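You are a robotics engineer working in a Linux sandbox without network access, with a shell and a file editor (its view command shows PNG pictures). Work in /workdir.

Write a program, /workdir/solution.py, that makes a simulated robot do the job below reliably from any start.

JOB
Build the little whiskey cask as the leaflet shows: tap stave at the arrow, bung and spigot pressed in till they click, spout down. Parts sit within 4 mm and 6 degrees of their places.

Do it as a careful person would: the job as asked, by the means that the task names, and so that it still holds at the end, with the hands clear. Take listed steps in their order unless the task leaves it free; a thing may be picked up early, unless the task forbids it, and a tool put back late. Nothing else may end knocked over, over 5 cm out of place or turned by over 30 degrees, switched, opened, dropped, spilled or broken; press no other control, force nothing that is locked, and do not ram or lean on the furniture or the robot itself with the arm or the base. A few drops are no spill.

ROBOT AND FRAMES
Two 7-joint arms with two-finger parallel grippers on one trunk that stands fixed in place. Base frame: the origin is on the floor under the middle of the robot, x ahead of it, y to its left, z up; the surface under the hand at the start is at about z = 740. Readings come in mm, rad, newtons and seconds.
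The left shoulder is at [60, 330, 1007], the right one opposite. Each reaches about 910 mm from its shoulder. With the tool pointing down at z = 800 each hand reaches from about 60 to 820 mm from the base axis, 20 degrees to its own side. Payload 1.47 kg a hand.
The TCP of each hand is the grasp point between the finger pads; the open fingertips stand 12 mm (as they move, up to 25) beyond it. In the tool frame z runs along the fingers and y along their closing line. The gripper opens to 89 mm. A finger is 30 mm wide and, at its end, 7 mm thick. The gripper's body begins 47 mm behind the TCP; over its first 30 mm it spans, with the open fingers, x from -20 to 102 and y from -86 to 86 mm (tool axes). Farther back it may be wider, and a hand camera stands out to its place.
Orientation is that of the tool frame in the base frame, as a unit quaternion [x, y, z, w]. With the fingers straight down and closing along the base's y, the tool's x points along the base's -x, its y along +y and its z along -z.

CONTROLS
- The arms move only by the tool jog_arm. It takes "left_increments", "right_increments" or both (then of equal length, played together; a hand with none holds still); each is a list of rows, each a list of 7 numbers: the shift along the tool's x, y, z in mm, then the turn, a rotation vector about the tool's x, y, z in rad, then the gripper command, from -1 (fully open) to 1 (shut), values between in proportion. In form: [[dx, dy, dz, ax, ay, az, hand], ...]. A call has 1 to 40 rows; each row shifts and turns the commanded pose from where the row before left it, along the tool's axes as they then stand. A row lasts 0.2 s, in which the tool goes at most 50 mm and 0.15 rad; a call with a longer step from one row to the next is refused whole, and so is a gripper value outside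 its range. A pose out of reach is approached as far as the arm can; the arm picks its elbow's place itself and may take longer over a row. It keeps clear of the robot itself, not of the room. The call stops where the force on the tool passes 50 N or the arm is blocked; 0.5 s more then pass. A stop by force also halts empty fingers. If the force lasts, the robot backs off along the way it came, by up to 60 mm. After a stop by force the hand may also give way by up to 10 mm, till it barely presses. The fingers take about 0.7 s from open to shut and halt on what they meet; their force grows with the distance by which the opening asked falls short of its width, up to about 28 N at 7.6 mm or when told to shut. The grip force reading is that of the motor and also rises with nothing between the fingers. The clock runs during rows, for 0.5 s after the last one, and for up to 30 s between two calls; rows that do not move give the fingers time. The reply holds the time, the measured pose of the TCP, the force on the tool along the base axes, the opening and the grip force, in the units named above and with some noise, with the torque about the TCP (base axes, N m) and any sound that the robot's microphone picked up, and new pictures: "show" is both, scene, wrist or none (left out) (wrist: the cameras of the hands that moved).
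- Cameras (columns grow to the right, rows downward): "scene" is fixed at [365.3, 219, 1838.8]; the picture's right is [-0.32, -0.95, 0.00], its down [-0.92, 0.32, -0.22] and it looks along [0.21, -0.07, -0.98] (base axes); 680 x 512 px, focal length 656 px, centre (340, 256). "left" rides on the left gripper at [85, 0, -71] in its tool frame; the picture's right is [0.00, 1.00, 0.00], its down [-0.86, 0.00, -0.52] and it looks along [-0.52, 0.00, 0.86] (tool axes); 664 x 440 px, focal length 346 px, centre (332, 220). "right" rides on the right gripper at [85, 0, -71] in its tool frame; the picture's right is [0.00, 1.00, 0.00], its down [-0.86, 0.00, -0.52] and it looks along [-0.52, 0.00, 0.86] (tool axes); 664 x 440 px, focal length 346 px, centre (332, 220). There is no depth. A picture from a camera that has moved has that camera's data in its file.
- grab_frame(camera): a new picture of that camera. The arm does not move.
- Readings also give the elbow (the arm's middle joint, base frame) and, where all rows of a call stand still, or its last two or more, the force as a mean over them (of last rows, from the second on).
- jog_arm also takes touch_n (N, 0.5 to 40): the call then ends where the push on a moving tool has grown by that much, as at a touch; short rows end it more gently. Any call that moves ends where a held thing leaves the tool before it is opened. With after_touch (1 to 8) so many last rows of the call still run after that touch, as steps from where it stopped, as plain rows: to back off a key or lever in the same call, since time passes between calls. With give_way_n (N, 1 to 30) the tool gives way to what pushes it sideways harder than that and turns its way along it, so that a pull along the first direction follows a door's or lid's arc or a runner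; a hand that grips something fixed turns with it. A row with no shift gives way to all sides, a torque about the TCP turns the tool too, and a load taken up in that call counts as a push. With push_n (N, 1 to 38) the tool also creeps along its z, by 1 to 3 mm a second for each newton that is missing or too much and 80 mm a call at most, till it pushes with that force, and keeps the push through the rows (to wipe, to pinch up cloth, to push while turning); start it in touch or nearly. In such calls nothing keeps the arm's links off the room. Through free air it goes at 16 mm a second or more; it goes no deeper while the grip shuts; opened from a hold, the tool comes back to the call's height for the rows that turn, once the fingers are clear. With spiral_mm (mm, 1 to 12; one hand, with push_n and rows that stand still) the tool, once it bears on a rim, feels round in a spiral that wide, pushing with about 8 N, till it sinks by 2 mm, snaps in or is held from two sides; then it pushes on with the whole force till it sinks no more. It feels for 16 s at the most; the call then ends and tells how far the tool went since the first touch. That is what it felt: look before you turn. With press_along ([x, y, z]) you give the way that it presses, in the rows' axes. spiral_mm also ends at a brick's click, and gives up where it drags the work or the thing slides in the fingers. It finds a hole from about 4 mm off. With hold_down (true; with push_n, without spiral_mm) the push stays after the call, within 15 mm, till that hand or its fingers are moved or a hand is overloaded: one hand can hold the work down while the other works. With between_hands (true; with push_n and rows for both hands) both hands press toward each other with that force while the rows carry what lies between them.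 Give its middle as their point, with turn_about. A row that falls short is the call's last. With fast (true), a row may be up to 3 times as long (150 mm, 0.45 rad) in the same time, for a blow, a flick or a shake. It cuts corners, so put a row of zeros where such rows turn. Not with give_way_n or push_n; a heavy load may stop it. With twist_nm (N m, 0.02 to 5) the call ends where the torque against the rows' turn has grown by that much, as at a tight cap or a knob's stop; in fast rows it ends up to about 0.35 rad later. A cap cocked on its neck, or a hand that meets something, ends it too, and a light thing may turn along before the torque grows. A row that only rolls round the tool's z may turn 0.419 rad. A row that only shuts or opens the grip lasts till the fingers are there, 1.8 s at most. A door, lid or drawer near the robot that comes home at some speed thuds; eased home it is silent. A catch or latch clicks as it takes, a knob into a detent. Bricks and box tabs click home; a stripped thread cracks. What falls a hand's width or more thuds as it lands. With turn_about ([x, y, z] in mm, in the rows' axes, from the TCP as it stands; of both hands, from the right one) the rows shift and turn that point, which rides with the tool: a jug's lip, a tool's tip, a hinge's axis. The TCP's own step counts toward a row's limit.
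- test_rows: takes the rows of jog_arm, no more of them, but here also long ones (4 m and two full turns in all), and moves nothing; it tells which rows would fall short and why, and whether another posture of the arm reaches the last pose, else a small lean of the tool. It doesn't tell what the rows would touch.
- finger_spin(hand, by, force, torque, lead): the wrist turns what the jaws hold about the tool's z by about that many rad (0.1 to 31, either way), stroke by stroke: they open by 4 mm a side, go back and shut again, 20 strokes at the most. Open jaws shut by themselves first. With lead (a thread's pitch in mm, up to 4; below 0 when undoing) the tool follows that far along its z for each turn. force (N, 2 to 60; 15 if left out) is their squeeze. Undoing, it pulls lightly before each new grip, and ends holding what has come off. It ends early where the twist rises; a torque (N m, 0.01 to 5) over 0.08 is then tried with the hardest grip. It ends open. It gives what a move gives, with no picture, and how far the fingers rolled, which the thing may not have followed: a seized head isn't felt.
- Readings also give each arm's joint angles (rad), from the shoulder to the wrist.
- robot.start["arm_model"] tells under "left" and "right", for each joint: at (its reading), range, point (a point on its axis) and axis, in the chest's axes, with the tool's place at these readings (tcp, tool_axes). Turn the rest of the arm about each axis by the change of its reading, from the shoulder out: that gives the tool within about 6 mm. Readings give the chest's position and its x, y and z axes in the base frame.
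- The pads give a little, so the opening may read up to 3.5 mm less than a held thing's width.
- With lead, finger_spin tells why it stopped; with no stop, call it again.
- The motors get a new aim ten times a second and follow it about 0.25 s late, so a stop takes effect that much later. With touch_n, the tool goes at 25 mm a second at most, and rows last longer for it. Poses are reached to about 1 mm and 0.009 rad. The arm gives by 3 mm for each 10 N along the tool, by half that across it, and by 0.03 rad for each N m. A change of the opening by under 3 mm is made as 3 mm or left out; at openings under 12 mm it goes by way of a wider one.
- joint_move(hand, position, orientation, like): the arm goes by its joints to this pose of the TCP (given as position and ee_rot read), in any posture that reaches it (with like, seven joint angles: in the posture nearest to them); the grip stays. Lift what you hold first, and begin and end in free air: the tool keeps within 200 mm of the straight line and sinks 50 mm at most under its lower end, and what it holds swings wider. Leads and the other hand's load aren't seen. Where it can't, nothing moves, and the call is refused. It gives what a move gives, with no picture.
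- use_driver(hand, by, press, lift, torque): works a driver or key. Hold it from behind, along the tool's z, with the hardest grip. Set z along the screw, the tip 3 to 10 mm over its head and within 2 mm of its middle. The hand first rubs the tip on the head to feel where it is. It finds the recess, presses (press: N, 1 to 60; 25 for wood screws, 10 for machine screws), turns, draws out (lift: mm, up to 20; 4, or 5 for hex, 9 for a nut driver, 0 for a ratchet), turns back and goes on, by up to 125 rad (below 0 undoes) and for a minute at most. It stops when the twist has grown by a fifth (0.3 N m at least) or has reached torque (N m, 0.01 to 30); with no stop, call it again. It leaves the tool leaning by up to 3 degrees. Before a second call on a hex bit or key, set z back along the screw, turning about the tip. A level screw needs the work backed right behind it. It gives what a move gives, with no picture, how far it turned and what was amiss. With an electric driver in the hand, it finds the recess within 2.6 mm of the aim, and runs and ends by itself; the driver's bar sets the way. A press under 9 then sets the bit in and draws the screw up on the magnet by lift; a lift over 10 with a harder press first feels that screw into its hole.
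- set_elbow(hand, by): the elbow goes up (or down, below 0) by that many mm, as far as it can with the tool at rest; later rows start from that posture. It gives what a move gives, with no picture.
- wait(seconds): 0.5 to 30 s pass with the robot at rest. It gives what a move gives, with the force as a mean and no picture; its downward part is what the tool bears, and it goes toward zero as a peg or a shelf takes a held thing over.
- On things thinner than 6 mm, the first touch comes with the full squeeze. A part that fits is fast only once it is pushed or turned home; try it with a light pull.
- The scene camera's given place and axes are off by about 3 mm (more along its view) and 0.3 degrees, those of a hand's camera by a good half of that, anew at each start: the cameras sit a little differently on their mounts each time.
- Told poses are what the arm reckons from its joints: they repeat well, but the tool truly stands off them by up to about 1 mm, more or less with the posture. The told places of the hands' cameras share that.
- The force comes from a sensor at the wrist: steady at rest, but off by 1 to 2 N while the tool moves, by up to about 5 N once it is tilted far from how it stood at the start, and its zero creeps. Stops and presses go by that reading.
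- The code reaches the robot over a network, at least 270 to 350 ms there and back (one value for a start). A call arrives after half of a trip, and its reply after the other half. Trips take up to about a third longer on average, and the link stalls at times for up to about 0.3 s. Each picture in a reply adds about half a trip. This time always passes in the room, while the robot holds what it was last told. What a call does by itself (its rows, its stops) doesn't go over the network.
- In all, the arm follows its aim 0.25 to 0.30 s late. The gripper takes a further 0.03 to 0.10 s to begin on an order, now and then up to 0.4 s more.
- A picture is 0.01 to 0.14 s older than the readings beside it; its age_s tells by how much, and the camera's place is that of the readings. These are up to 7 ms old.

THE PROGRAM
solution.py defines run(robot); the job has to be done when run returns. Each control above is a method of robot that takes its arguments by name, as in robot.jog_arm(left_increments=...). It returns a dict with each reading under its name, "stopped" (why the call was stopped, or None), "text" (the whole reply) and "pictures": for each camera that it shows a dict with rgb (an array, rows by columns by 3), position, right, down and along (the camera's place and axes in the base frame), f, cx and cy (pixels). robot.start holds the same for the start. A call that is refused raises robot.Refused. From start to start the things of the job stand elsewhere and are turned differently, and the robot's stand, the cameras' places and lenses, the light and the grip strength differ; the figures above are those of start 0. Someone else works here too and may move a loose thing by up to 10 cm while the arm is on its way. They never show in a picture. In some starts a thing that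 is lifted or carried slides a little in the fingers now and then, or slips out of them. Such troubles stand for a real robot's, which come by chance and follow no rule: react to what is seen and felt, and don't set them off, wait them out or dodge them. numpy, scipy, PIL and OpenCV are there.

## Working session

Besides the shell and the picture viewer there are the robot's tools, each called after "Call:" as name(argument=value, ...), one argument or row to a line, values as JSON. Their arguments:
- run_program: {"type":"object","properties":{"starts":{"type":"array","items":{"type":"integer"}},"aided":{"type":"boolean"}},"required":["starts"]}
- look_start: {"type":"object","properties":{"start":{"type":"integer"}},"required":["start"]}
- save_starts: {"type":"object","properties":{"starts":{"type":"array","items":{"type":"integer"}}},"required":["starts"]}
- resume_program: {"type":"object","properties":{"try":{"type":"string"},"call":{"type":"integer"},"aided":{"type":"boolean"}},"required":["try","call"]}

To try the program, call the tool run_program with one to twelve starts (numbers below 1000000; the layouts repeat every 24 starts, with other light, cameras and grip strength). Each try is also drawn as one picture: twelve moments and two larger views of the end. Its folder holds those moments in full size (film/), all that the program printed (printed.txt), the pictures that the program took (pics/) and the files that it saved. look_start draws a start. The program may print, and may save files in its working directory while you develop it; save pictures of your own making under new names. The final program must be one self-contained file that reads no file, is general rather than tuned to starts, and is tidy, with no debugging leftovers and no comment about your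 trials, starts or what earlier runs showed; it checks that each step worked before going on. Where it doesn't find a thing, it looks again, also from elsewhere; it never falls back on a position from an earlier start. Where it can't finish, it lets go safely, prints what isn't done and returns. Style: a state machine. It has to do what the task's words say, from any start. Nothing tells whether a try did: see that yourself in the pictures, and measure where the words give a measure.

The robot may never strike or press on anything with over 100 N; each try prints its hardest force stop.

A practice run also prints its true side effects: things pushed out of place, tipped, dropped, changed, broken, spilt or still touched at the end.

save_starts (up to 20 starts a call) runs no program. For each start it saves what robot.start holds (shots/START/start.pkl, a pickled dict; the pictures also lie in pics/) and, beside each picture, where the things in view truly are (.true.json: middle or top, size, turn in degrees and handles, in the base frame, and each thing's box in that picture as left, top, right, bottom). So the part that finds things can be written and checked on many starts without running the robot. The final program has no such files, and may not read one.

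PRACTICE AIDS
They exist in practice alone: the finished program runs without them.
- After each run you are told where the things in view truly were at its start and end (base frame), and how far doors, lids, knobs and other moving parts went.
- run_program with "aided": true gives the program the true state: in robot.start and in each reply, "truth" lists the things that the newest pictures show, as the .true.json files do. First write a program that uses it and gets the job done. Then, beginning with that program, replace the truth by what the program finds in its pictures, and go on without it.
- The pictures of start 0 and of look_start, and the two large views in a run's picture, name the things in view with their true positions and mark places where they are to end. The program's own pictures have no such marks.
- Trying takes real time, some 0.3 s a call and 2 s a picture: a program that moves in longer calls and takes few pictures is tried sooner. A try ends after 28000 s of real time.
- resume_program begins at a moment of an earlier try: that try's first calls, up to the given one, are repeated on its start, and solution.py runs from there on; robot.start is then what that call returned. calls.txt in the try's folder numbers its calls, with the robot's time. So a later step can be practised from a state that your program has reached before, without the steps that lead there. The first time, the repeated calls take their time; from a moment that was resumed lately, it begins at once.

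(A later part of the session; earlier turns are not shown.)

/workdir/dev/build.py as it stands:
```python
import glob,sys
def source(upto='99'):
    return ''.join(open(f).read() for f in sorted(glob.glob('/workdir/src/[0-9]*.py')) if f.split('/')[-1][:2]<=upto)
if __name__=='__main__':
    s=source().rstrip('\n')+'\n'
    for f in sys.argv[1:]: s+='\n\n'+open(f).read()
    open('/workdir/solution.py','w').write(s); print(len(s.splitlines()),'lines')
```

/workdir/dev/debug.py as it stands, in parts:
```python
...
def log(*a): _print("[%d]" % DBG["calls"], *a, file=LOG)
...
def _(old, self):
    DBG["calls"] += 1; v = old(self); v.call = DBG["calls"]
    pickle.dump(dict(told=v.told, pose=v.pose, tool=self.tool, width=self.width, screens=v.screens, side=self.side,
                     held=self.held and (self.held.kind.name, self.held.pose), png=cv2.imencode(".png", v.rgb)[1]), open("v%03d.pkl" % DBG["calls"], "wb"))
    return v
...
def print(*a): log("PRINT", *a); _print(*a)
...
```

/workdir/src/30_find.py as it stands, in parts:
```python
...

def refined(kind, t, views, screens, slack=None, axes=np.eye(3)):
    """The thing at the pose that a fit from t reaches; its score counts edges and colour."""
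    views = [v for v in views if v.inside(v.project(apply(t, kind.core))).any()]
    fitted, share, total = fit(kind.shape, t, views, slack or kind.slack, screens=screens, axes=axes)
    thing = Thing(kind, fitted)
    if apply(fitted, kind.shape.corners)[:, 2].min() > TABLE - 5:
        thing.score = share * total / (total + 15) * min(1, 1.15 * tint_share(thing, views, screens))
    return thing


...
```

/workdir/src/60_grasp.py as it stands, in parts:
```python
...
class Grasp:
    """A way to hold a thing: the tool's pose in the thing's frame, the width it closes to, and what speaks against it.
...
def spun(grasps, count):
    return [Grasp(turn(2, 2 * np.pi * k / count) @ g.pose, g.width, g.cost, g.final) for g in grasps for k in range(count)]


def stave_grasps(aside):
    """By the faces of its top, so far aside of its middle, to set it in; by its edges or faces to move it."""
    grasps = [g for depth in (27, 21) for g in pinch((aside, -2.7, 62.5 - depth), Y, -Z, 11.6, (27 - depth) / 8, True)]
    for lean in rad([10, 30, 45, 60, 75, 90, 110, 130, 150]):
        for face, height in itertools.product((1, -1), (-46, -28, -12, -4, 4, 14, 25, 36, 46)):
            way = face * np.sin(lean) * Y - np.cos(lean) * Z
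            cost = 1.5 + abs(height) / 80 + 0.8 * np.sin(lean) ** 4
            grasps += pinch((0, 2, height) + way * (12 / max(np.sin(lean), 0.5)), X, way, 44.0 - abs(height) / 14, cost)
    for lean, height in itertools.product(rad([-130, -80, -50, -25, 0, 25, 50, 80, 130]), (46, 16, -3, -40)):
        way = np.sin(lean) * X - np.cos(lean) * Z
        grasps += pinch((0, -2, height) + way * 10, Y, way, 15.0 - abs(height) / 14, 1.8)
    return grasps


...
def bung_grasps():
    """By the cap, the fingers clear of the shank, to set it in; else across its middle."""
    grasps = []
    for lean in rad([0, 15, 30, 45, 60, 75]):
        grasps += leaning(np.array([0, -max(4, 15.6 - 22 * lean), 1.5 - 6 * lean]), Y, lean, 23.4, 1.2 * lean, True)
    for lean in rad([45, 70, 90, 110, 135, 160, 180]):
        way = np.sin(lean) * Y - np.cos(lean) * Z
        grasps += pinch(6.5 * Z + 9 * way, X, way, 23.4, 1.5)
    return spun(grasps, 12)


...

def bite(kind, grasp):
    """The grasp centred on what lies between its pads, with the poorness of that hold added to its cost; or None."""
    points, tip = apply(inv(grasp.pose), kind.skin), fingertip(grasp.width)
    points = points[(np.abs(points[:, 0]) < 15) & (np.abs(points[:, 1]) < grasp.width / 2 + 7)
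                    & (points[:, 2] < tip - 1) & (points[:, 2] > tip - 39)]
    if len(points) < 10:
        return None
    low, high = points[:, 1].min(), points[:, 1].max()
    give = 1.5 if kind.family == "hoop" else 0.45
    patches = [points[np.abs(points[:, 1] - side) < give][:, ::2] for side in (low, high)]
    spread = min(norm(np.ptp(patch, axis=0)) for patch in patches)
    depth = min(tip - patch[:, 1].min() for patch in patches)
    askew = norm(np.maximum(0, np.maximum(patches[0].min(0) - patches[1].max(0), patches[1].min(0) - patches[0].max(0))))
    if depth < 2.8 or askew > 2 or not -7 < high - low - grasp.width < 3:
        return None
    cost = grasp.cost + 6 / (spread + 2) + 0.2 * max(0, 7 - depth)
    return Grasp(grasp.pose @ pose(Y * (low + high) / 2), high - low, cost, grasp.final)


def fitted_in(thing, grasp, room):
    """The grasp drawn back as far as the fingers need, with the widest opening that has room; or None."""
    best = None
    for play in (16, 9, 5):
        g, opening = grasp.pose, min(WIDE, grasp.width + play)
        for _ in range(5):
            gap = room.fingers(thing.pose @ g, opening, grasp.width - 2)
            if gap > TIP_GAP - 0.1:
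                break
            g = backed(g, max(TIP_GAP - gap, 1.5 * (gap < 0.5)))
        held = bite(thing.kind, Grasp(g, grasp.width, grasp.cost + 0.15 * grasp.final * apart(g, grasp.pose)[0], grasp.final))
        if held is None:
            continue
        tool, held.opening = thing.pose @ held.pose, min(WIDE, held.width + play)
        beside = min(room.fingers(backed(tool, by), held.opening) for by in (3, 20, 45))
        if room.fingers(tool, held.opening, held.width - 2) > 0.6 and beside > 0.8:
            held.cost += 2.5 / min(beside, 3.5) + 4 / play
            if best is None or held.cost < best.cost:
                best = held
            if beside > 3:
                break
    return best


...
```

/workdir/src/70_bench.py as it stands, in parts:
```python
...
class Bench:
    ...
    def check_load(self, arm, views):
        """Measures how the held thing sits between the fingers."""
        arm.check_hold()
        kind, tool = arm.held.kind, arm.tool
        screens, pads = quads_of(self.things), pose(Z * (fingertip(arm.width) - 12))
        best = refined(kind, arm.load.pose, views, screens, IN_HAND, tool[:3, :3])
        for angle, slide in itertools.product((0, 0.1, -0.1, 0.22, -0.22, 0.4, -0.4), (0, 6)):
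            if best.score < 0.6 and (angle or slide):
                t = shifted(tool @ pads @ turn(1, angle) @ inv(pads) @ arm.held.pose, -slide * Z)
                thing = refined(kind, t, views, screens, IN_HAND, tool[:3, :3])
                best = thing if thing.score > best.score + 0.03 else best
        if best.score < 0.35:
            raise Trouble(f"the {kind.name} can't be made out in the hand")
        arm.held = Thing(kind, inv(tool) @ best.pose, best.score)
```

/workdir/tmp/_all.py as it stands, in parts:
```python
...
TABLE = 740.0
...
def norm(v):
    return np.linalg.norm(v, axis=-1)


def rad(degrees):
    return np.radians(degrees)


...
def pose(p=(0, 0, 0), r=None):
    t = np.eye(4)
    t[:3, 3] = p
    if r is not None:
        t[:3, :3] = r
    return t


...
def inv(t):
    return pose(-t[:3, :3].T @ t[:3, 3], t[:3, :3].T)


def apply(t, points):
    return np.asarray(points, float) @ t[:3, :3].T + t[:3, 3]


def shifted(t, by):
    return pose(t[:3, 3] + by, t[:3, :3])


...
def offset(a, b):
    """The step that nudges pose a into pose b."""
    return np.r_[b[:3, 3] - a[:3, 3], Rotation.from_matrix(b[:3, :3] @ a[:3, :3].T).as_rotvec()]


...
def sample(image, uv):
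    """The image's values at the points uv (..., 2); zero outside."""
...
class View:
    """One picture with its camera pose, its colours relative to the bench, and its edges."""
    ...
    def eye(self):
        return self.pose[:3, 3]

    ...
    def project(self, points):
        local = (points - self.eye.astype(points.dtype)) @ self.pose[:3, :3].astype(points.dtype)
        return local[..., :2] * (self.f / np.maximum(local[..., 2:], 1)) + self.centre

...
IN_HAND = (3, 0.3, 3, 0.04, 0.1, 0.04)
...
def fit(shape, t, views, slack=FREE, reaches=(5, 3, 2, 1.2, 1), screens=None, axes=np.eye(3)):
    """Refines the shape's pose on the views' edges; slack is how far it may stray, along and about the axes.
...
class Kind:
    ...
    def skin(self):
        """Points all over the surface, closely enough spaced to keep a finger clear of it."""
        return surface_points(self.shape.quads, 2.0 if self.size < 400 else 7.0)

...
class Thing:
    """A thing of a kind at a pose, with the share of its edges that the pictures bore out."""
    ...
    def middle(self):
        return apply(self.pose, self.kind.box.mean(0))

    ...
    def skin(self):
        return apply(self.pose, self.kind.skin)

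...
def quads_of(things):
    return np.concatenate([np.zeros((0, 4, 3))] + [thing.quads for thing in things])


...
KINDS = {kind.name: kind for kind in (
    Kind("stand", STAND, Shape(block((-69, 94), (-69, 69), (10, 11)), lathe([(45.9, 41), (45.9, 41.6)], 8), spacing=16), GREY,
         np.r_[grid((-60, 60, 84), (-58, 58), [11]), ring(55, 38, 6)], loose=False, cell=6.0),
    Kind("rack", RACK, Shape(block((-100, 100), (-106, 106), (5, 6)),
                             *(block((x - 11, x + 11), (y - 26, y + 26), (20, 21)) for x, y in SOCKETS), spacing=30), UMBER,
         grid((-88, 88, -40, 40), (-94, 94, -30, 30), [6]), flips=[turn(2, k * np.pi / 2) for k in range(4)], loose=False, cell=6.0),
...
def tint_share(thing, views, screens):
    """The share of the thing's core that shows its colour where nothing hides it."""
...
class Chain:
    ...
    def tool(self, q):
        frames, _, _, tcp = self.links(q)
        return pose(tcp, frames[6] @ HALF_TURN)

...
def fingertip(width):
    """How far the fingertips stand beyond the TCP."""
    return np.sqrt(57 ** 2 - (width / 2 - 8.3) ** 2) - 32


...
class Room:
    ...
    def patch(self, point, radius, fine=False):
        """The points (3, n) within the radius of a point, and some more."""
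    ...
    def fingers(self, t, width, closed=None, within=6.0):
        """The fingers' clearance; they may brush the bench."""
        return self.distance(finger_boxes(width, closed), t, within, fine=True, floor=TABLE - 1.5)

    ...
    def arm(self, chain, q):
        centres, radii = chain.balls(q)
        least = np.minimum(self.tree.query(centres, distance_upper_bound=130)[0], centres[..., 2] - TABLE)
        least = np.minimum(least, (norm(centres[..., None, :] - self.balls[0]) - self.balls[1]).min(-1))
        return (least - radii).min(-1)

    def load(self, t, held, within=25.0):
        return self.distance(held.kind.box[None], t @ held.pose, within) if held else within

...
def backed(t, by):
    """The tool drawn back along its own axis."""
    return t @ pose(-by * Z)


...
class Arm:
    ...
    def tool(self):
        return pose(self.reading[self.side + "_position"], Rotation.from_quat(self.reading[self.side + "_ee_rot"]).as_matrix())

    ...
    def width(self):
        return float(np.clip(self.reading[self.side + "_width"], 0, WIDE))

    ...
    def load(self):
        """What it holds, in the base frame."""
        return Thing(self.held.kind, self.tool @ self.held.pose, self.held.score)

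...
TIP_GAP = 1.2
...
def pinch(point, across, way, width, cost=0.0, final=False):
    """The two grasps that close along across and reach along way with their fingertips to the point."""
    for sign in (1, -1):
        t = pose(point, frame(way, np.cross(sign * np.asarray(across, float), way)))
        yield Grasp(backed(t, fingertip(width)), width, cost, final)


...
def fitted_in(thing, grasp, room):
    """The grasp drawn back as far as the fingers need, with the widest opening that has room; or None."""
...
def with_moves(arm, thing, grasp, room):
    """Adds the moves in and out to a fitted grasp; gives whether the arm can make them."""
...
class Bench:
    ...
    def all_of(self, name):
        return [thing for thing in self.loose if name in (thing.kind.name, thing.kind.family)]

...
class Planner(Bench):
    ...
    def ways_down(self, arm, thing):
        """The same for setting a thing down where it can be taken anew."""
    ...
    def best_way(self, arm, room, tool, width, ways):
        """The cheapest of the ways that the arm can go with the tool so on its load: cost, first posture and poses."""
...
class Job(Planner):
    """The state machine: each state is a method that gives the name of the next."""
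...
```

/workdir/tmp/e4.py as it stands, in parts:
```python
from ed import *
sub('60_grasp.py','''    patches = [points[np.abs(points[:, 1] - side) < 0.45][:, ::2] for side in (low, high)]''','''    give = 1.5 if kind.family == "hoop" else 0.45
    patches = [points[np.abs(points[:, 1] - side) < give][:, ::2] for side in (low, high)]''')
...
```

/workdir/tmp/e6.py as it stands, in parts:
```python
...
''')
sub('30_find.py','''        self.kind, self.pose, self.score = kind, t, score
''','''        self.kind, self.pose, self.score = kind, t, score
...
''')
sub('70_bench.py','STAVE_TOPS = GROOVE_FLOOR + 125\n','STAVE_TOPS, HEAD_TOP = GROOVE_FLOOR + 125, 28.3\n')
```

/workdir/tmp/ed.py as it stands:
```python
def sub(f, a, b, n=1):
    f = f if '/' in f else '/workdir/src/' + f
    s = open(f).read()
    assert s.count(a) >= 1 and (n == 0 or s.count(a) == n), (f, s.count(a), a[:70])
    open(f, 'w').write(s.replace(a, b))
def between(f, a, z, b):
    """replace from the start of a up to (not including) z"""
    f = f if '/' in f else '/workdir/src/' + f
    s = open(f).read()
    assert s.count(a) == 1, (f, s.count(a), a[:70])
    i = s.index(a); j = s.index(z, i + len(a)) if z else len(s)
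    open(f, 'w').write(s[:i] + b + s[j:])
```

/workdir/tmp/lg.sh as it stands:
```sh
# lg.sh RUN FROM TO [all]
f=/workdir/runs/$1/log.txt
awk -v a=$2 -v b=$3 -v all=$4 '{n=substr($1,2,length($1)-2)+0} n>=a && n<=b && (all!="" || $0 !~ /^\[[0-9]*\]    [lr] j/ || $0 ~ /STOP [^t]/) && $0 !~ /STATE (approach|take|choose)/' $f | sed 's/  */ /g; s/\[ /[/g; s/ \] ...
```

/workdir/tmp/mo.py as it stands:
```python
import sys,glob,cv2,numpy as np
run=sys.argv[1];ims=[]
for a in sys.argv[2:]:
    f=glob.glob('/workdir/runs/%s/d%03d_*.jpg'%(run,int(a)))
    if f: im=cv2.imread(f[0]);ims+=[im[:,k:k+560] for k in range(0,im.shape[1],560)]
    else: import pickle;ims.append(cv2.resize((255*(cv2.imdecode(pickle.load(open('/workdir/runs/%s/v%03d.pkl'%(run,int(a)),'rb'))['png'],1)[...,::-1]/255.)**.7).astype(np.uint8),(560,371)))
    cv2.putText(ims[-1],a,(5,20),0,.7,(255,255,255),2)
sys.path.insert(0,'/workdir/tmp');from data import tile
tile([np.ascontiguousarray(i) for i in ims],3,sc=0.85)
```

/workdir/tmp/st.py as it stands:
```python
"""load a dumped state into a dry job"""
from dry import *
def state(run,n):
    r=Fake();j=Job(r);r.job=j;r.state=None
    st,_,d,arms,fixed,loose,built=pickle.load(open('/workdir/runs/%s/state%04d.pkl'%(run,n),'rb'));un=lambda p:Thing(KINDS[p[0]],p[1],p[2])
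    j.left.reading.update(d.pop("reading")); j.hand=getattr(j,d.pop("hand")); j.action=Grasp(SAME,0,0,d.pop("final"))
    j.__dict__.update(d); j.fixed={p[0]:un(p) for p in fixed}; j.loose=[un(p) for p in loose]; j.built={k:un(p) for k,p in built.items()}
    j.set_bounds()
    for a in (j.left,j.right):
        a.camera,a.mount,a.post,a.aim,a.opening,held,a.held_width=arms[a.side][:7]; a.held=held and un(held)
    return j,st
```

```bash
cd /workdir; for s in 255 249 240 279; do echo == $s; grep -E "TRIAL|PRINT|Error" runs/019_start$s/log.txt | sed 's/  */ /g' | cut -c1-150; done; grep -A18 missing runs/019_start240/log.txt | cut -c1-100; W=150 bash tmp/lg.sh 018_start231 0 2000 | head -30
```

```text
== 255
[37] TRIAL 75 4 no plan
[37] TRIAL 75 25 no plan
[42] TRIAL 75 -12 no plan 2
[46] TRIAL 75 36 no plan 2
[64] TRIAL 75 14 cost 3.1 width 43.3 43.1 43.1 [-1.1 0.3 0.8 -2.8 0.1 0.1] 0.61 grip 28.4
[70] TRIAL 75 -28 no plan
[70] TRIAL 45 4 no plan
[70] TRIAL 45 25 no plan
[70] TRIAL 45 -12 no plan
[70] TRIAL 45 36 no plan
[70] TRIAL 45 14 no plan
[70] TRIAL 45 -28 no plan
[77] TRIAL 60 4 no plan 2
[77] TRIAL 60 25 no plan
[77] TRIAL 60 -12 no plan
[77] TRIAL 60 36 no plan
[77] TRIAL 60 14 no plan
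[83] TRIAL 60 -28 no plan 2
[83] TRIAL 30 25 no plan
[83] TRIAL 30 36 no plan
[83] TRIAL 30 14 no plan
== 249
[40] TRIAL 75 4 no plan 2
[58] TRIAL 75 25 cost 3.5 width 43.2 42.9 42.9 [ 0.4 -0.1 0.2 2.5 -1.4 -0.8] 0.55 grip 27.2
[82] TRIAL 75 -12 cost 3.7 width 43.8 45.3 45.3 [ 0.8 -0.3 -0.4 -0.6 0.3 0.3] 0.55 grip 27.8
[108] TRIAL 75 36 cost 2.6 width 41.1 39.6 39.6 [-2.3 -0.1 -4.3 -1.9 -6.8 0.2] 0.45 grip 24.0
[132] TRIAL 75 14 cost 4.5 width 43.1 42.0 42.0 [-1.5 -0.1 -1.9 -3.9 -6.4 1.3] 0.51 grip 25.1
[140] TRIAL 75 -28 no plan
[155] TRIAL 45 4 cost 3.1 width 43.2 43.2 43.2 [ 0.3 -0.2 -0.9 -0.6 0.1 -0.9] 0.65 grip 28.0
[177] TRIAL 45 25 cost 2.8 width 40.9 41.1 41.1 [ 1.8 0. -0.9 -0.8 -0.1 -0.4] 0.67 grip 28.2
[184] TRIAL 45 -12 no plan
[201] TRIAL 45 36 cost 2.4 width 39.1 39.3 39.3 [ 2.1 0. -1. -0.9 -0.2 -0.8] 0.70 grip 27.8
[222] TRIAL 45 14 cost 2.8 width 41.2 41.1 41.1 [ 1.9 -0. 0.1 -0.6 0.1 -0.1] 0.63 grip 27.9
[233] TRIAL 45 -28 no plan 2
[233] TRIAL 60 4 no plan
[249] TRIAL 60 25 cost 2.8 width 41.1 41.1 41.1 [ 0.9 0.1 -0.7 -0.8 0.4 0.3] 0.62 grip 27.8
[254] TRIAL 60 -12 no plan
[269] TRIAL 60 36 cost 4.4 width 40.8 40.8 40.8 [ 1.5 -0.4 -0.7 -0.1 0.1 -0.5] 0.65 grip 28.4
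[276] TRIAL 60 14 no plan
[276] TRIAL 60 -28 no plan
[276] TRIAL 30 25 no plan
[276] TRIAL 30 36 no plan
[276] TRIAL 30 14 no plan
== 240
[37] TRIAL 75 4 no plan
[37] TRIAL 75 25 no plan
[37] TRIAL 75 -12 no plan
[37] TRIAL 75 36 no plan
[37] TRIAL 75 14 no plan
[37] TRIAL 75 -28 no plan
[37] TRIAL 45 4 no plan
[37] TRIAL 45 25 no plan
[37] TRIAL 45 -12 no plan
[37] TRIAL 45 36 no plan
[37] TRIAL 45 14 no plan
[37] TRIAL 45 -28 no plan
[37] TRIAL 60 4 no plan
[37] TRIAL 60 25 no plan
[37] TRIAL 60 -12 no plan
[37] TRIAL 60 36 no plan
[37] TRIAL 60 14 no plan
[37] TRIAL 60 -28 no plan
[37] TRIAL 30 25 no plan
[37] TRIAL 30 36 no plan
[37] TRIAL 30 14 no plan
== 279
[36] TRIAL 75 4 no plan
[36] TRIAL 75 25 no plan
[55] TRIAL 75 -12 cost 3.6 width 45.3 45.2 45.2 [-1.4 -0.1 1. -0.3 0.3 -0.2] 0.69 grip 27.6
[62] TRIAL 75 36 no plan
[83] TRIAL 75 14 cost 3.6 width 43.1 42.0 42.0 [-1.3 -0.3 0.6 1.6 -3.5 1.1] 0.48 grip 25.4
[89] TRIAL 75 -28 no plan
[105] TRIAL 45 4 FAILED the oak stave slipped out of the left hand
[148] TRIAL 45 25 cost 2.6 width 41.0 41.2 41.2 [-0.8 0.7 -0.5 -1.4 0.6 0.8] 0.65 grip 28.1
[149] TRIAL 45 25 FAILED the oak stave slipped out of the left hand
[190] TRIAL 45 -12 cost 4.9 width 43.8 44.4 43.5 [-1. 0. 1.3 -1.7 0. 0.6] 0.72 grip 25.6
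[212] TRIAL 45 36 cost 2.7 width 39.5 39.2 39.2 [-0.2 0.1 0.3 0.3 0.4 0.4] 0.71 grip 27.4
[233] TRIAL 45 14 cost 3.0 width 41.2 41.2 41.2 [-0.6 0.3 0.3 -0.3 -0.9 1. ] 0.71 grip 27.2
[243] TRIAL 45 -28 no plan 2
[259] TRIAL 60 4 cost 4.1 width 43.3 43.3 43.3 [-1.5 0.1 1.2 -0.6 -0.5 0.4] 0.73 grip 28.1
[282] TRIAL 60 25 cost 3.1 width 41.0 41.2 41.2 [-0.3 0.8 0.1 -1.8 -0.8 1.1] 0.62 grip 27.7
[289] TRIAL 60 -12 no plan
[306] TRIAL 60 36 cost 3.7 width 40.8 40.7 40.7 [-1.2 0.2 0.2 -0.8 -0.3 0. ] 0.73 grip 27.8
[318] TRIAL 60 14 no plan 2
[318] TRIAL 60 -28 no plan
[318] TRIAL 30 25 no plan
[318] TRIAL 30 36 no plan
[318] TRIAL 30 14 no plan
[24] missing [] strays 0
[24]    stand 0.57 [509. 125. 761.] tilt 0
[24]    rack 0.45 [611. 373. 750.] tilt 0
[24]    holder 0.53 [677.  83. 754.] tilt 0
[24]    leaflet 0.64 [889. 110. 873.] tilt 0
[24]    head 0.66 [ 775. -215.  754.] tilt 0
[24]    iron hoop 0.65 [529. -59. 747.] tilt 1
[24]    copper hoop 0.70 [708. -56. 748.] tilt 1
[24]    brass hoop 0.74 [ 516. -209.  746.] tilt 0
[24]    spigot 0.46 [677. 108. 776.] tilt 2
[24]    bung 0.52 [762.  64. 754.] tilt 90
[24]    oak stave 0.62 [808. 398. 745.] tilt 90
[24]    oak stave 0.63 [530. 388. 809.] tilt 0
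[24]    oak stave 0.56 [541. 308. 797.] tilt 38
[24]    oak stave 0.69 [900. 415. 744.] tilt 90
[24]    oak stave 0.64 [593. 482. 752.] tilt 90
[24]    oak stave 0.63 [509. 320. 807.] tilt 9
[24]    oak stave 0.66 [687. 483. 746.] tilt 89
[24]    tap stave 0.54 [542. 460. 808.] tilt 1
[0] RESUME /workdir/runs/014_start231/state0772.pkl 1284.6
[777] refit bung True 0.63 [743.9 81.4 751.4] tilt 88.9 [-0.1 0.2 0.9 -0.6 -0.2 -0.1]
[777] TAKE left bung [744. 81. 751.] tilt 89 cost 6.1 final 0 width 23.0 open 39.0 at [0. 17.2 0.3] way [-0. -0.94 0.34] down 21
[782] feel left -0.3
[784] STATE set_down built 12 real 428
[790] load 0.00 [0. 0. 0. 0. 0. 0.]
[790] PRINT set_down: the bung can't be made out in the hand
[790] STATE recover built 12 real 438
[790] STATE set_down built 12 real 438
[794] load 0.00 [0. 0. 0. 0. 0. 0.]
[794] PRINT set_down: the bung can't be made out in the hand
[794] END recover built 12 real 442
```

```bash
cd /workdir/tmp; ls ../runs/019_start2*/state*; cat > t.py <<'EOF'
from st import *
for run,n in(('019_start255',37),('019_start240',37),('019_start249',35)):
    f=sorted(glob.glob('/workdir/runs/%s/state*'%run))[0]
    j,_=state(run,int(f[-8:-4]));arm=j.left
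    downs=[s for s in j.all_of("stave") if s.pose[2,1]<-.95]
    thing=max(downs,key=lambda s:min(min(norm(o.dots-s.middle).min() for o in j.things if o is not s),110)-norm(s.middle[:2]-(480,350))/5)
    print(run,thing.middle,thing.pose[2,:3],'low',thing.skin[:,2].min()-TABLE)
    room=j.room(arm,[thing],alone=True);down=[w for w in j.ways_down(arm,thing) if w[1][-1][2,2]>.9]
    for lean in(75,60,45,30):
        s=''
        for height in(-28,-12,4,14,25,36):
            way=np.sin(rad(lean))*Y-np.cos(rad(lean))*Z;s+=' |'
            for g in pinch((0,2,height)+way*(12/max(np.sin(rad(lean)),.5)),X,way,44.-abs(height)/14,0):
                h=fitted_in(thing,g,room)
                if h is None: s+=' fit';continue
                if not with_moves(arm,thing,h,room): s+=' mov';continue
                c=j.best_way(arm,room,h.pose,h.width,down)[0];s+=' dwn' if c==np.inf else ' %.1f'%(c+h.cost)
        print(lean,s)
EOF
python3 t.py
```

```text
../runs/019_start240/state0037.pkl
../runs/019_start249/state0036.pkl
../runs/019_start249/state0276.pkl
../runs/019_start255/state0037.pkl
../runs/019_start255/state0083.pkl
../runs/019_start279/state0036.pkl
../runs/019_start279/state0318.pkl
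019_start255 [443.98 292.93 747.55] [-0.01 -1.   -0.  ] low -1.068417524563074
75  | 4.6 dwn | 4.0 dwn | fit fit | 2.9 dwn | fit fit | 2.4 2.5
60  | fit fit | 4.0 dwn | 3.1 3.1 | 3.4 3.4 | 2.6 2.6 | 2.9 2.9
45  | fit fit | mov 4.8 | mov mov | fit fit | mov mov | mov mov
30  | fit fit | mov mov | mov mov | fit fit | mov mov | fit fit
019_start240 [806.08 397.37 747.  ] [ 0.03 -1.   -0.01] low -1.6298134660405594
75  | fit fit | fit fit | mov mov | mov mov | fit fit | mov mov
60  | fit fit | fit fit | mov mov | mov mov | mov mov | mov mov
45  | fit fit | fit fit | mov mov | mov mov | mov mov | fit fit
30  | fit fit | fit fit | fit fit | fit fit | fit fit | fit fit
019_start249 [369.69 272.28 746.96] [ 0. -1.  0.] low -1.6238834386152803
75  | 4.1 dwn | fit fit | 2.8 dwn | 2.7 dwn | fit fit | 2.5 3.1
60  | fit fit | fit fit | 3.0 3.5 | 3.4 3.8 | 2.4 2.9 | 2.7 3.1
45  | fit fit | mov 4.6 | mov 3.0 | fit fit | mov 2.7 | mov 4.6
30  | fit fit | mov 3.1 | mov 4.1 | mov 3.0 | mov 3.6 | fit fit
```

```bash
cd /workdir/tmp; cat > t.py <<'EOF'
from st import *
j,_=state('019_start255',37);arm=j.left
thing=min(j.all_of('stave'),key=lambda s:norm(s.middle[:2]-(444,292)));kind=thing.kind
room=j.room(arm,[thing],alone=True)
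for lean,height in((75,4),(75,14),(75,25),(45,14),(45,-28),(30,14),(30,36)):
    way=np.sin(rad(lean))*Y-np.cos(rad(lean))*Z
    grasp=next(pinch((0,2,height)+way*(12/max(np.sin(rad(lean)),.5)),X,way,44.-abs(height)/14,0))
    g=grasp.pose;G=[]
    for _ in range(5):
        gap=room.fingers(thing.pose@g,grasp.width+16,grasp.width-2);G.append(gap)
        if gap>TIP_GAP-.1: break
        g=backed(g,max(TIP_GAP-gap,1.5*(gap<.5)))
    points,tip=apply(inv(g),kind.skin),fingertip(grasp.width)
    points=points[(np.abs(points[:,0])<15)&(np.abs(points[:,1])<grasp.width/2+7)&(points[:,2]<tip-1)&(points[:,2]>tip-39)]
    low,high=points[:,1].min(),points[:,1].max()
    P=[points[np.abs(points[:,1]-side)<.45][:,::2] for side in(low,high)]
    print(lean,height,np.array(G),'%.1f %.1f'%(low,high),[(len(p),p.min(0).round(1),p.max(0).round(1)) for p in P],'tip %.1f'%tip)
EOF
python3 t.py
```

```text
75 4 [-9.46  0.83  1.19] -22.2 22.2 [(3, array([ 1. , 21.6]), array([ 3. , 22.3])), (3, array([ 1. , 21.6]), array([ 3. , 22.3]))] tip 23.4
75 14 [-9.48  0.83  1.19] -21.7 21.7 [(9, array([-1.6, 18.1]), array([12.7, 22.3])), (9, array([-1.6, 18.1]), array([12.7, 22.3]))] tip 23.5
75 25 [-9.5   0.83  1.19] -21.5 21.5 [(3, array([-1.5, 21. ]), array([ 2.1, 22.1])), (3, array([-1.5, 21. ]), array([ 2.1, 22.1]))] tip 23.5
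45 14 [-16.37  -3.98  -0.33   0.75   1.07] -21.5 21.5 [(2, array([ 8.2, 20.8]), array([ 9. , 21.5])), (2, array([ 8.2, 20.8]), array([ 9. , 21.5]))] tip 23.5
45 -28 [-16.25  -3.94  -0.32   0.75   1.07] -22.6 22.6 [(2, array([12.7, 20.1]), array([14. , 21.5])), (2, array([12.7, 20.1]), array([14. , 21.5]))] tip 23.6
30 14 [-18.77  -8.83  -3.84  -1.33  -0.07] -20.6 20.6 [(10, array([6.1, 7. ]), array([14.3, 22.3])), (10, array([6.1, 7. ]), array([14.3, 22.3]))] tip 23.5
30 36 [-18.82  -8.86  -3.85  -1.34  -0.08] -19.6 19.6 [(7, array([ 3.5, 12.9]), array([ 8.1, 22.3])), (7, array([ 3.5, 12.9]), array([ 8.1, 22.3]))] tip 23.6
```

```bash
cd /workdir; python3 tmp/mo.py 018_start231 777 790
```

```text
(no output)
```

View /workdir/tmp/a.png

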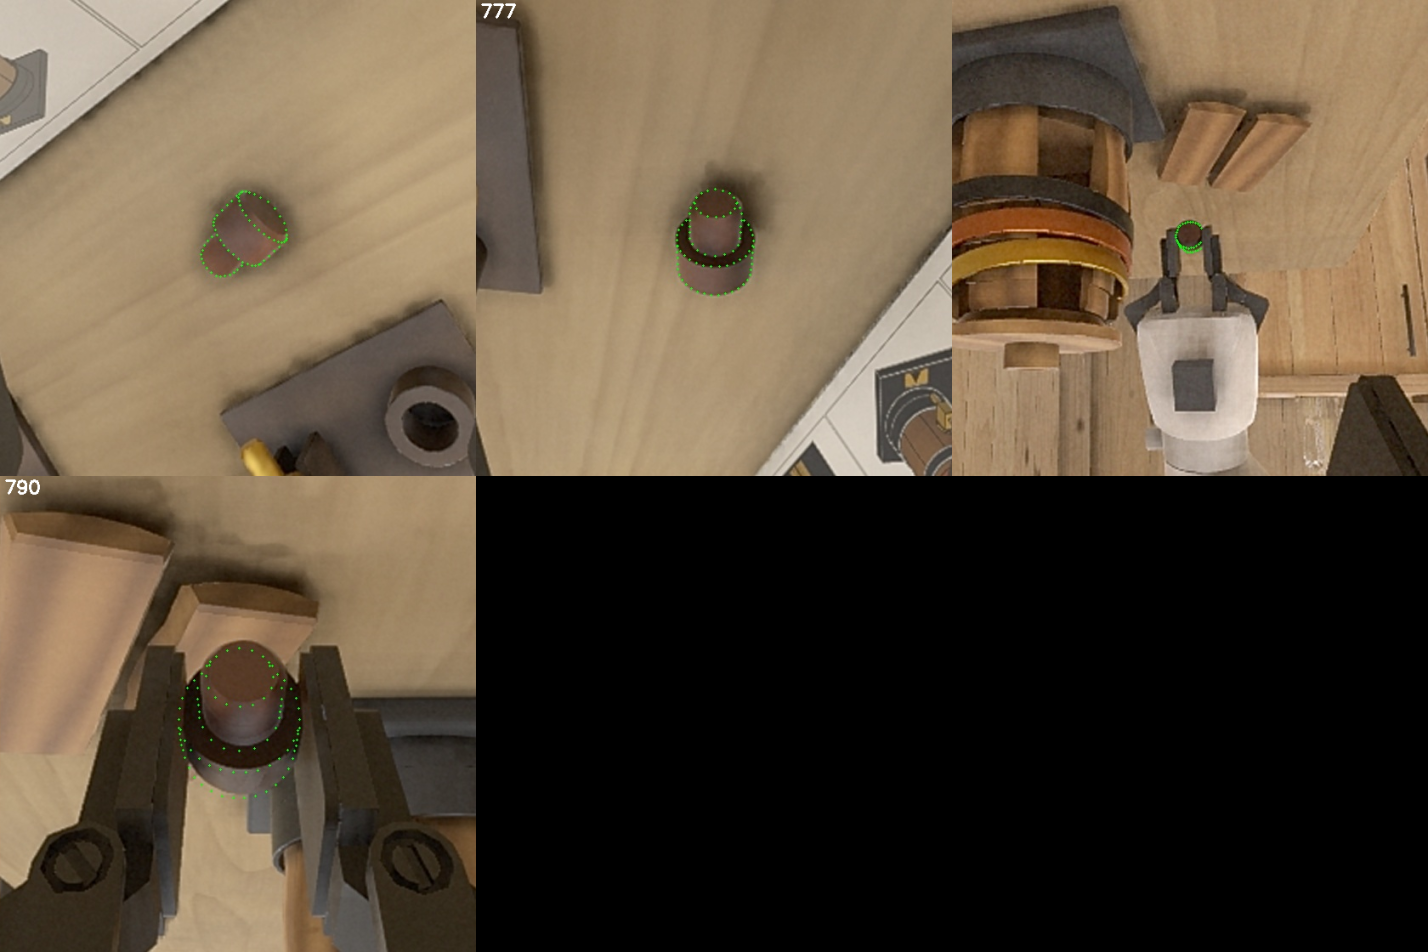

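```bash
cd /workdir/tmp; cat >> st.py <<'EOF'
def view(run,n):
    d=pickle.load(open('/workdir/runs/%s/v%03d.pkl'%(run,n),'rb'));t=d['told'];rgb=cv2.imdecode(d['png'],1)
    c=d.get('lens') or LENS(run,d['side'])
    v=View(dict(position=t[:3,3],along=t[:3,2],right=t[:3,0],rgb=rgb,f=c[0],cx=c[1],cy=c[2]),inv(t)@d['pose'],[d['screens']]);v.rgb=rgb;v.d=d
    return v
def LENS(run,side):
    import json
    for f in sorted(glob.glob('/workdir/runs/%s/pics/*%s*.json'%(run,side))):
        c=json.load(open(f));return c['f'],c['cx'],c['cy']
EOF
ls ../runs/018_start231/pics | head -5; cat ../runs/018_start231/pics/*left*.json | head -c 600; sed -i 's/pickle.dump(dict(told=v.told,/pickle.dump(dict(lens=(v.f, *(v.centre + 0.5)), told=v.told,/' ../dev/debug.py; grep -o '"f[a-z_]*": *[0-9.]*' ../start0/pics/000_left.json
```

```text
832_right.json
832_right.png
835_left.json
835_left.png
837_left.json
{"position": [744.0, -6.1, 945.7], "right": [-0.4997, -0.7913, -0.3523], "down": [-0.8662, 0.4561, 0.2041], "along": [-0.0008, 0.4072, -0.9133], "f": 345.6, "cx": 332.0, "cy": 220.0, "age_s": 0.054}{"position": [714.6, 210.1, 874.6], "right": [0.9752, 0.2209, 0.0026], "down": [0.1351, -0.6055, 0.7843], "along": [0.1749, -0.7646, -0.6204], "f": 345.6, "cx": 332.0, "cy": 220.0, "age_s": 0.024}{"position": [399.4, 404.8, 850.5], "right": [1.0, 0.0024, 0.0003], "down": [0.0012, -0.6251, 0.7805], "along": [0.002, -0.7806, -0.6251], "f": 345.6, "cx": 332.0, "cy": 220.0, "age_s": 0.051}{"position": ["f": 345.6
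```

```bash
cd /workdir/tmp; cat > t.py <<'EOF'
from st import *
import importlib
j,_=state('018_start231',784)
V=[view('018_start231',n) for n in(789,790)];v=V[1];kind=KINDS['bung'];tool=v.d['tool'];t=tool@v.d['held'][1]
S=quads_of(j.things)
for views in(V,V[:1],V[1:]):
    f,share,total=fit(kind.shape,t,views,IN_HAND,screens=S,axes=tool[:3,:3])
    print(offset(inv(tool)@t,inv(tool)@f)*(1,1,1,57,57,57),share,total,tint_share(Thing(kind,f),views,S))
for v in V:
    uv=v.project(Thing(kind,f).core);print(sample(v.red,uv),sample(v.yellow,uv),sample(v.light,uv),sample(v.open,uv),v.bench)
EOF
python3 t.py
```

```text
[ 0.79  0.48  0.72 -0.1  -1.01 -0.43] 0.685663258951804 96.34893095646234 0.35549247
[-0.12  0.01  1.21 -0.03 -0.02 -0.16] 0.8104110462069418 32.39068121106441 0.382097
[ 2.18  0.49 -0.74 -0.01 -0.16 -0.29] 0.7342910769204417 63.95824974539792 0.34793568
[0.2  0.11 0.28 0.22 0.31 0.07] [-0.12 -0.12  0.06 -0.01 -0.07 -0.14] [0.26 0.33 0.27 0.25 0.24 0.34] [0.   0.25 0.53 0.   1.   0.72] [  0.26   0.39 112.53]
[0.07 0.37 0.29 0.24 0.23 0.18] [-0.27  0.08  0.1   0.08 -0.11  0.02] [0.17 0.1  0.31 0.1  0.37 0.17] [1. 1. 1. 1. 1. 1.] [  0.22   0.38 113.69]
```

```bash
cd /workdir; python3 - <<'EOF'
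import sys;sys.path.insert(0,'/workdir/tmp')
from ed import *
sub('60_grasp.py','''        for face, height in itertools.product((1, -1), (-46, -28, -12, -4, 4, 14, 25, 36, 46)):''','''        for face, height in itertools.product((1, -1), (-44, -30, -18, -10, -3, 4, 11, 18, 25, 32, 40)):''')
sub('60_grasp.py','''    """By the cap, the fingers clear of the shank, to set it in; else across its middle."""''','''    """By the cap, the fingers clear of the shank, to set it in; else across its middle or by its ends."""''')
sub('60_grasp.py','''        grasps += pinch(6.5 * Z + 9 * way, X, way, 23.4, 1.5)
    return spun(grasps, 12)''','''        grasps += pinch(6.5 * Z + 9 * way, X, way, 23.4, 1.5)
    return spun(grasps + list(pinch(0.5 * Z + 8 * Y, Z, Y, 29, 1.8)), 24)''')
between('60_grasp.py','def bite(kind, grasp):','def fitted_in(','''def bite(kind, grasp):
    """The grasp centred on what lies between its pads, with the poorness of that hold added to its cost; or None."""
    points, tip = apply(inv(grasp.pose), kind.skin), fingertip(grasp.width)
    points = points[(np.abs(points[:, 0]) < 16.5) & (np.abs(points[:, 1]) < grasp.width / 2 + 7)
                    & (points[:, 2] < tip + 0.7) & (points[:, 2] > tip - 39)]
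    sure = points[(np.abs(points[:, 0]) < 14.5) & (points[:, 2] < tip - 2.2)]
    if len(sure) < 10:
        return None
    low, high = sure[:, 1].min(), sure[:, 1].max()
    give = 1.5 if kind.family == "hoop" else 0.45
    patches = [sure[np.abs(sure[:, 1] - side) < give][:, ::2] for side in (low, high)]
    spread = min(norm(np.ptp(patch, axis=0)) for patch in patches)
    depth = min(tip - patch[:, 1].min() for patch in patches)
    askew = norm(np.maximum(0, np.maximum(patches[0].min(0) - patches[1].max(0), patches[1].min(0) - patches[0].max(0))))
    snag = np.ptp(points[:, 1]) - (high - low)  # by how much wider it is just at the pads' edges
    if snag > 3 or askew > 2 or not -7 < high - low - grasp.width < 3:
        return None
    cost = grasp.cost + 6 / (spread + 2) + 0.2 * max(0, 7 - depth) + max(0, snag - give)
    return Grasp(grasp.pose @ pose(Y * (low + high) / 2), high - low, cost, grasp.final)


''')
sub('60_grasp.py','''        for _ in range(5):
            gap = room.fingers(thing.pose @ g, opening, grasp.width - 2)
            if gap > TIP_GAP - 0.1:
                break
            g = backed(g, max(TIP_GAP - gap, 1.5 * (gap < 0.5)))
''','''        for _ in range(5):
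            gap = room.fingers(thing.pose @ g, opening, grasp.width - 2)
            if gap > TIP_GAP - 0.1:
                break
            g = backed(g, max((TIP_GAP - gap) / steepness, 1.5 * (gap < 0.5)))
''')
sub('60_grasp.py','''    best = None
    for play in (16, 9, 5):''','''    best, steepness = None, max(0.4, -(thing.pose @ grasp.pose)[2, 2])
    for play in (16, 9, 5):''')
sub('30_find.py','''def refined(kind, t, views, screens, slack=None, axes=np.eye(3)):
    """The thing at the pose that a fit from t reaches; its score counts edges and colour."""''','''def refined(kind, t, views, screens, slack=None, axes=np.eye(3), tint=0.0):
    """The thing at the pose that a fit from t reaches; its score counts edges and colour, of which tint is granted."""''')
sub('30_find.py','''    if apply(fitted, kind.shape.corners)[:, 2].min() > TABLE - 5:
        thing.score = share * total / (total + 15) * min(1, 1.15 * tint_share(thing, views, screens))
''','''    height = apply(fitted, kind.shape.corners)[:, 2].min() - TABLE
    if height > -5:
        thing.score = share * total / (total + 15) * min(1, tint + 1.15 * tint_share(thing, views, screens))
        thing.pose = shifted(fitted, -height * Z) if height < 2 and slack is not IN_HAND else fitted
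''')
sub('70_bench.py','''refined(kind, arm.load.pose, views, screens, IN_HAND, tool[:3, :3])''','''refined(kind, arm.load.pose, views, screens, IN_HAND, tool[:3, :3], 0.55)''')
sub('70_bench.py','''refined(kind, t, views, screens, IN_HAND, tool[:3, :3])''','''refined(kind, t, views, screens, IN_HAND, tool[:3, :3], 0.55)''')
sub('70_bench.py','''        if best.score < 0.35:''','''        if best.score < 0.38:''')
EOF
cd tmp; cat > t.py <<'EOF'
from st import *
for run in('019_start255','019_start249'):
    f=sorted(glob.glob('/workdir/runs/%s/state*'%run))[0]
    j,_=state(run,int(f[-8:-4]));arm=j.left
    downs=[s for s in j.all_of("stave") if s.pose[2,1]<-.95]
    thing=max(downs,key=lambda s:min(min(norm(o.dots-s.middle).min() for o in j.things if o is not s),110)-norm(s.middle[:2]-(480,350))/5)
    thing.pose=shifted(thing.pose,Z*(TABLE-thing.skin[:,2].min()))
    room=j.room(arm,[thing],alone=True);down=[w for w in j.ways_down(arm,thing) if w[1][-1][2,2]>.9]
    for lean in(75,60,45,30):
        s=''
        for height in(-30,-18,-10,-3,4,11,18,25,32,40):
            way=np.sin(rad(lean))*Y-np.cos(rad(lean))*Z;s+=' |'
            for g in list(pinch((0,2,height)+way*(12/max(np.sin(rad(lean)),.5)),X,way,44.-abs(height)/14,0))[:1]:
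                h=fitted_in(thing,g,room)
                s+=' fit' if h is None else ' %.1f/%.0f'%(h.cost,h.width)
        print(lean,s)
EOF
python3 t.py; python3 dry.py 12 14 0 9 11
```

```text
75  | 2.0/45 | 2.3/45 | 2.4/45 | 3.3/45 | 2.5/44 | 1.9/43 | 1.7/43 | 2.7/43 | 3.3/42 | 2.6/41
60  | 2.5/45 | 2.5/45 | 2.6/45 | 4.4/44 | 1.7/43 | 1.5/43 | 3.2/43 | 2.7/41 | 1.4/41 | 2.0/41
45  | fit | 3.0/45 | 3.1/45 | 2.3/43 | 1.6/43 | 2.3/43 | 2.8/41 | 1.4/41 | 1.7/41 | 2.2/40
30  | fit | 2.1/45 | 2.9/43 | 1.5/43 | 2.1/43 | 2.7/41 | 1.4/41 | 1.7/41 | 2.2/40 | 1.8/39
75  | 2.0/45 | 2.1/45 | 2.2/45 | 2.8/45 | 3.2/44 | 2.7/43 | 1.7/43 | 2.3/43 | 3.7/43 | 2.6/41
60  | 2.2/45 | 2.5/45 | 2.5/45 | 3.6/44 | 1.5/43 | 1.5/43 | 3.1/43 | 2.8/41 | 1.4/41 | 1.9/41
45  | fit | 3.0/45 | 3.0/45 | 3.0/43 | 1.6/43 | 2.2/43 | 2.3/42 | 1.4/41 | 1.6/41 | 4.9/41
30  | fit | 2.0/45 | 2.9/43 | 1.5/43 | 1.8/43 | 2.7/41 | 1.4/41 | 1.7/41 | 4.8/41 | 1.6/39
 0 bu~6.0 bu!3.4 sp~3.5 sp!2.0 13s 81 calls
 9 Rbu~12.5 bu!3.5 sp~3.8 sp!2.6 13s 85 calls
11 bu!4.7 sp!2.8 6s 52 calls
```

```bash
cd /workdir; cat > dev/exp.py <<'EOF'
def exp(job, robot, real, state):
    log("cwd", os.getcwd())
    if int(job.left.tool[0, 3]) % 2:
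        log("NO HOLD"); Job.hold_cask = lambda self, arm: None
    return state
EOF
echo 'dict(exp=1,troubles=4)' > dev/conf.txt; python3 dev/build.py dev/debug.py; cat > tmp/sm.sh <<'EOF'
# sm.sh RUN... : short story of runs
for r in "$@"; do echo "== $r"; grep -E "PRINT|TAKE|CONFIRM|END|Error|NO HOLD|stand moved|missing \['" /workdir/runs/$r/log.txt | sed -E 's/  */ /g; s/\[ /[/g; s/ \]/]/g; s/\.([] ])/\1/g' | awk '/CONFIRM/{sub(/\] \[.*/,"]");sub(/^\[[0-9]*\] CONFIRM /,"");printf " => %s\n",$0;next} /TAKE/{sub(/TAKE /,"");sub(/ width.* at /," at ");sub(/oak /,"");if($0~/final 1/){sub(/ final 1.*down/," ! down");printf "%s",$0}else print;next} {print}' | cut -c1-${W:-150}; done
EOF
```

```text
2524 lines
```

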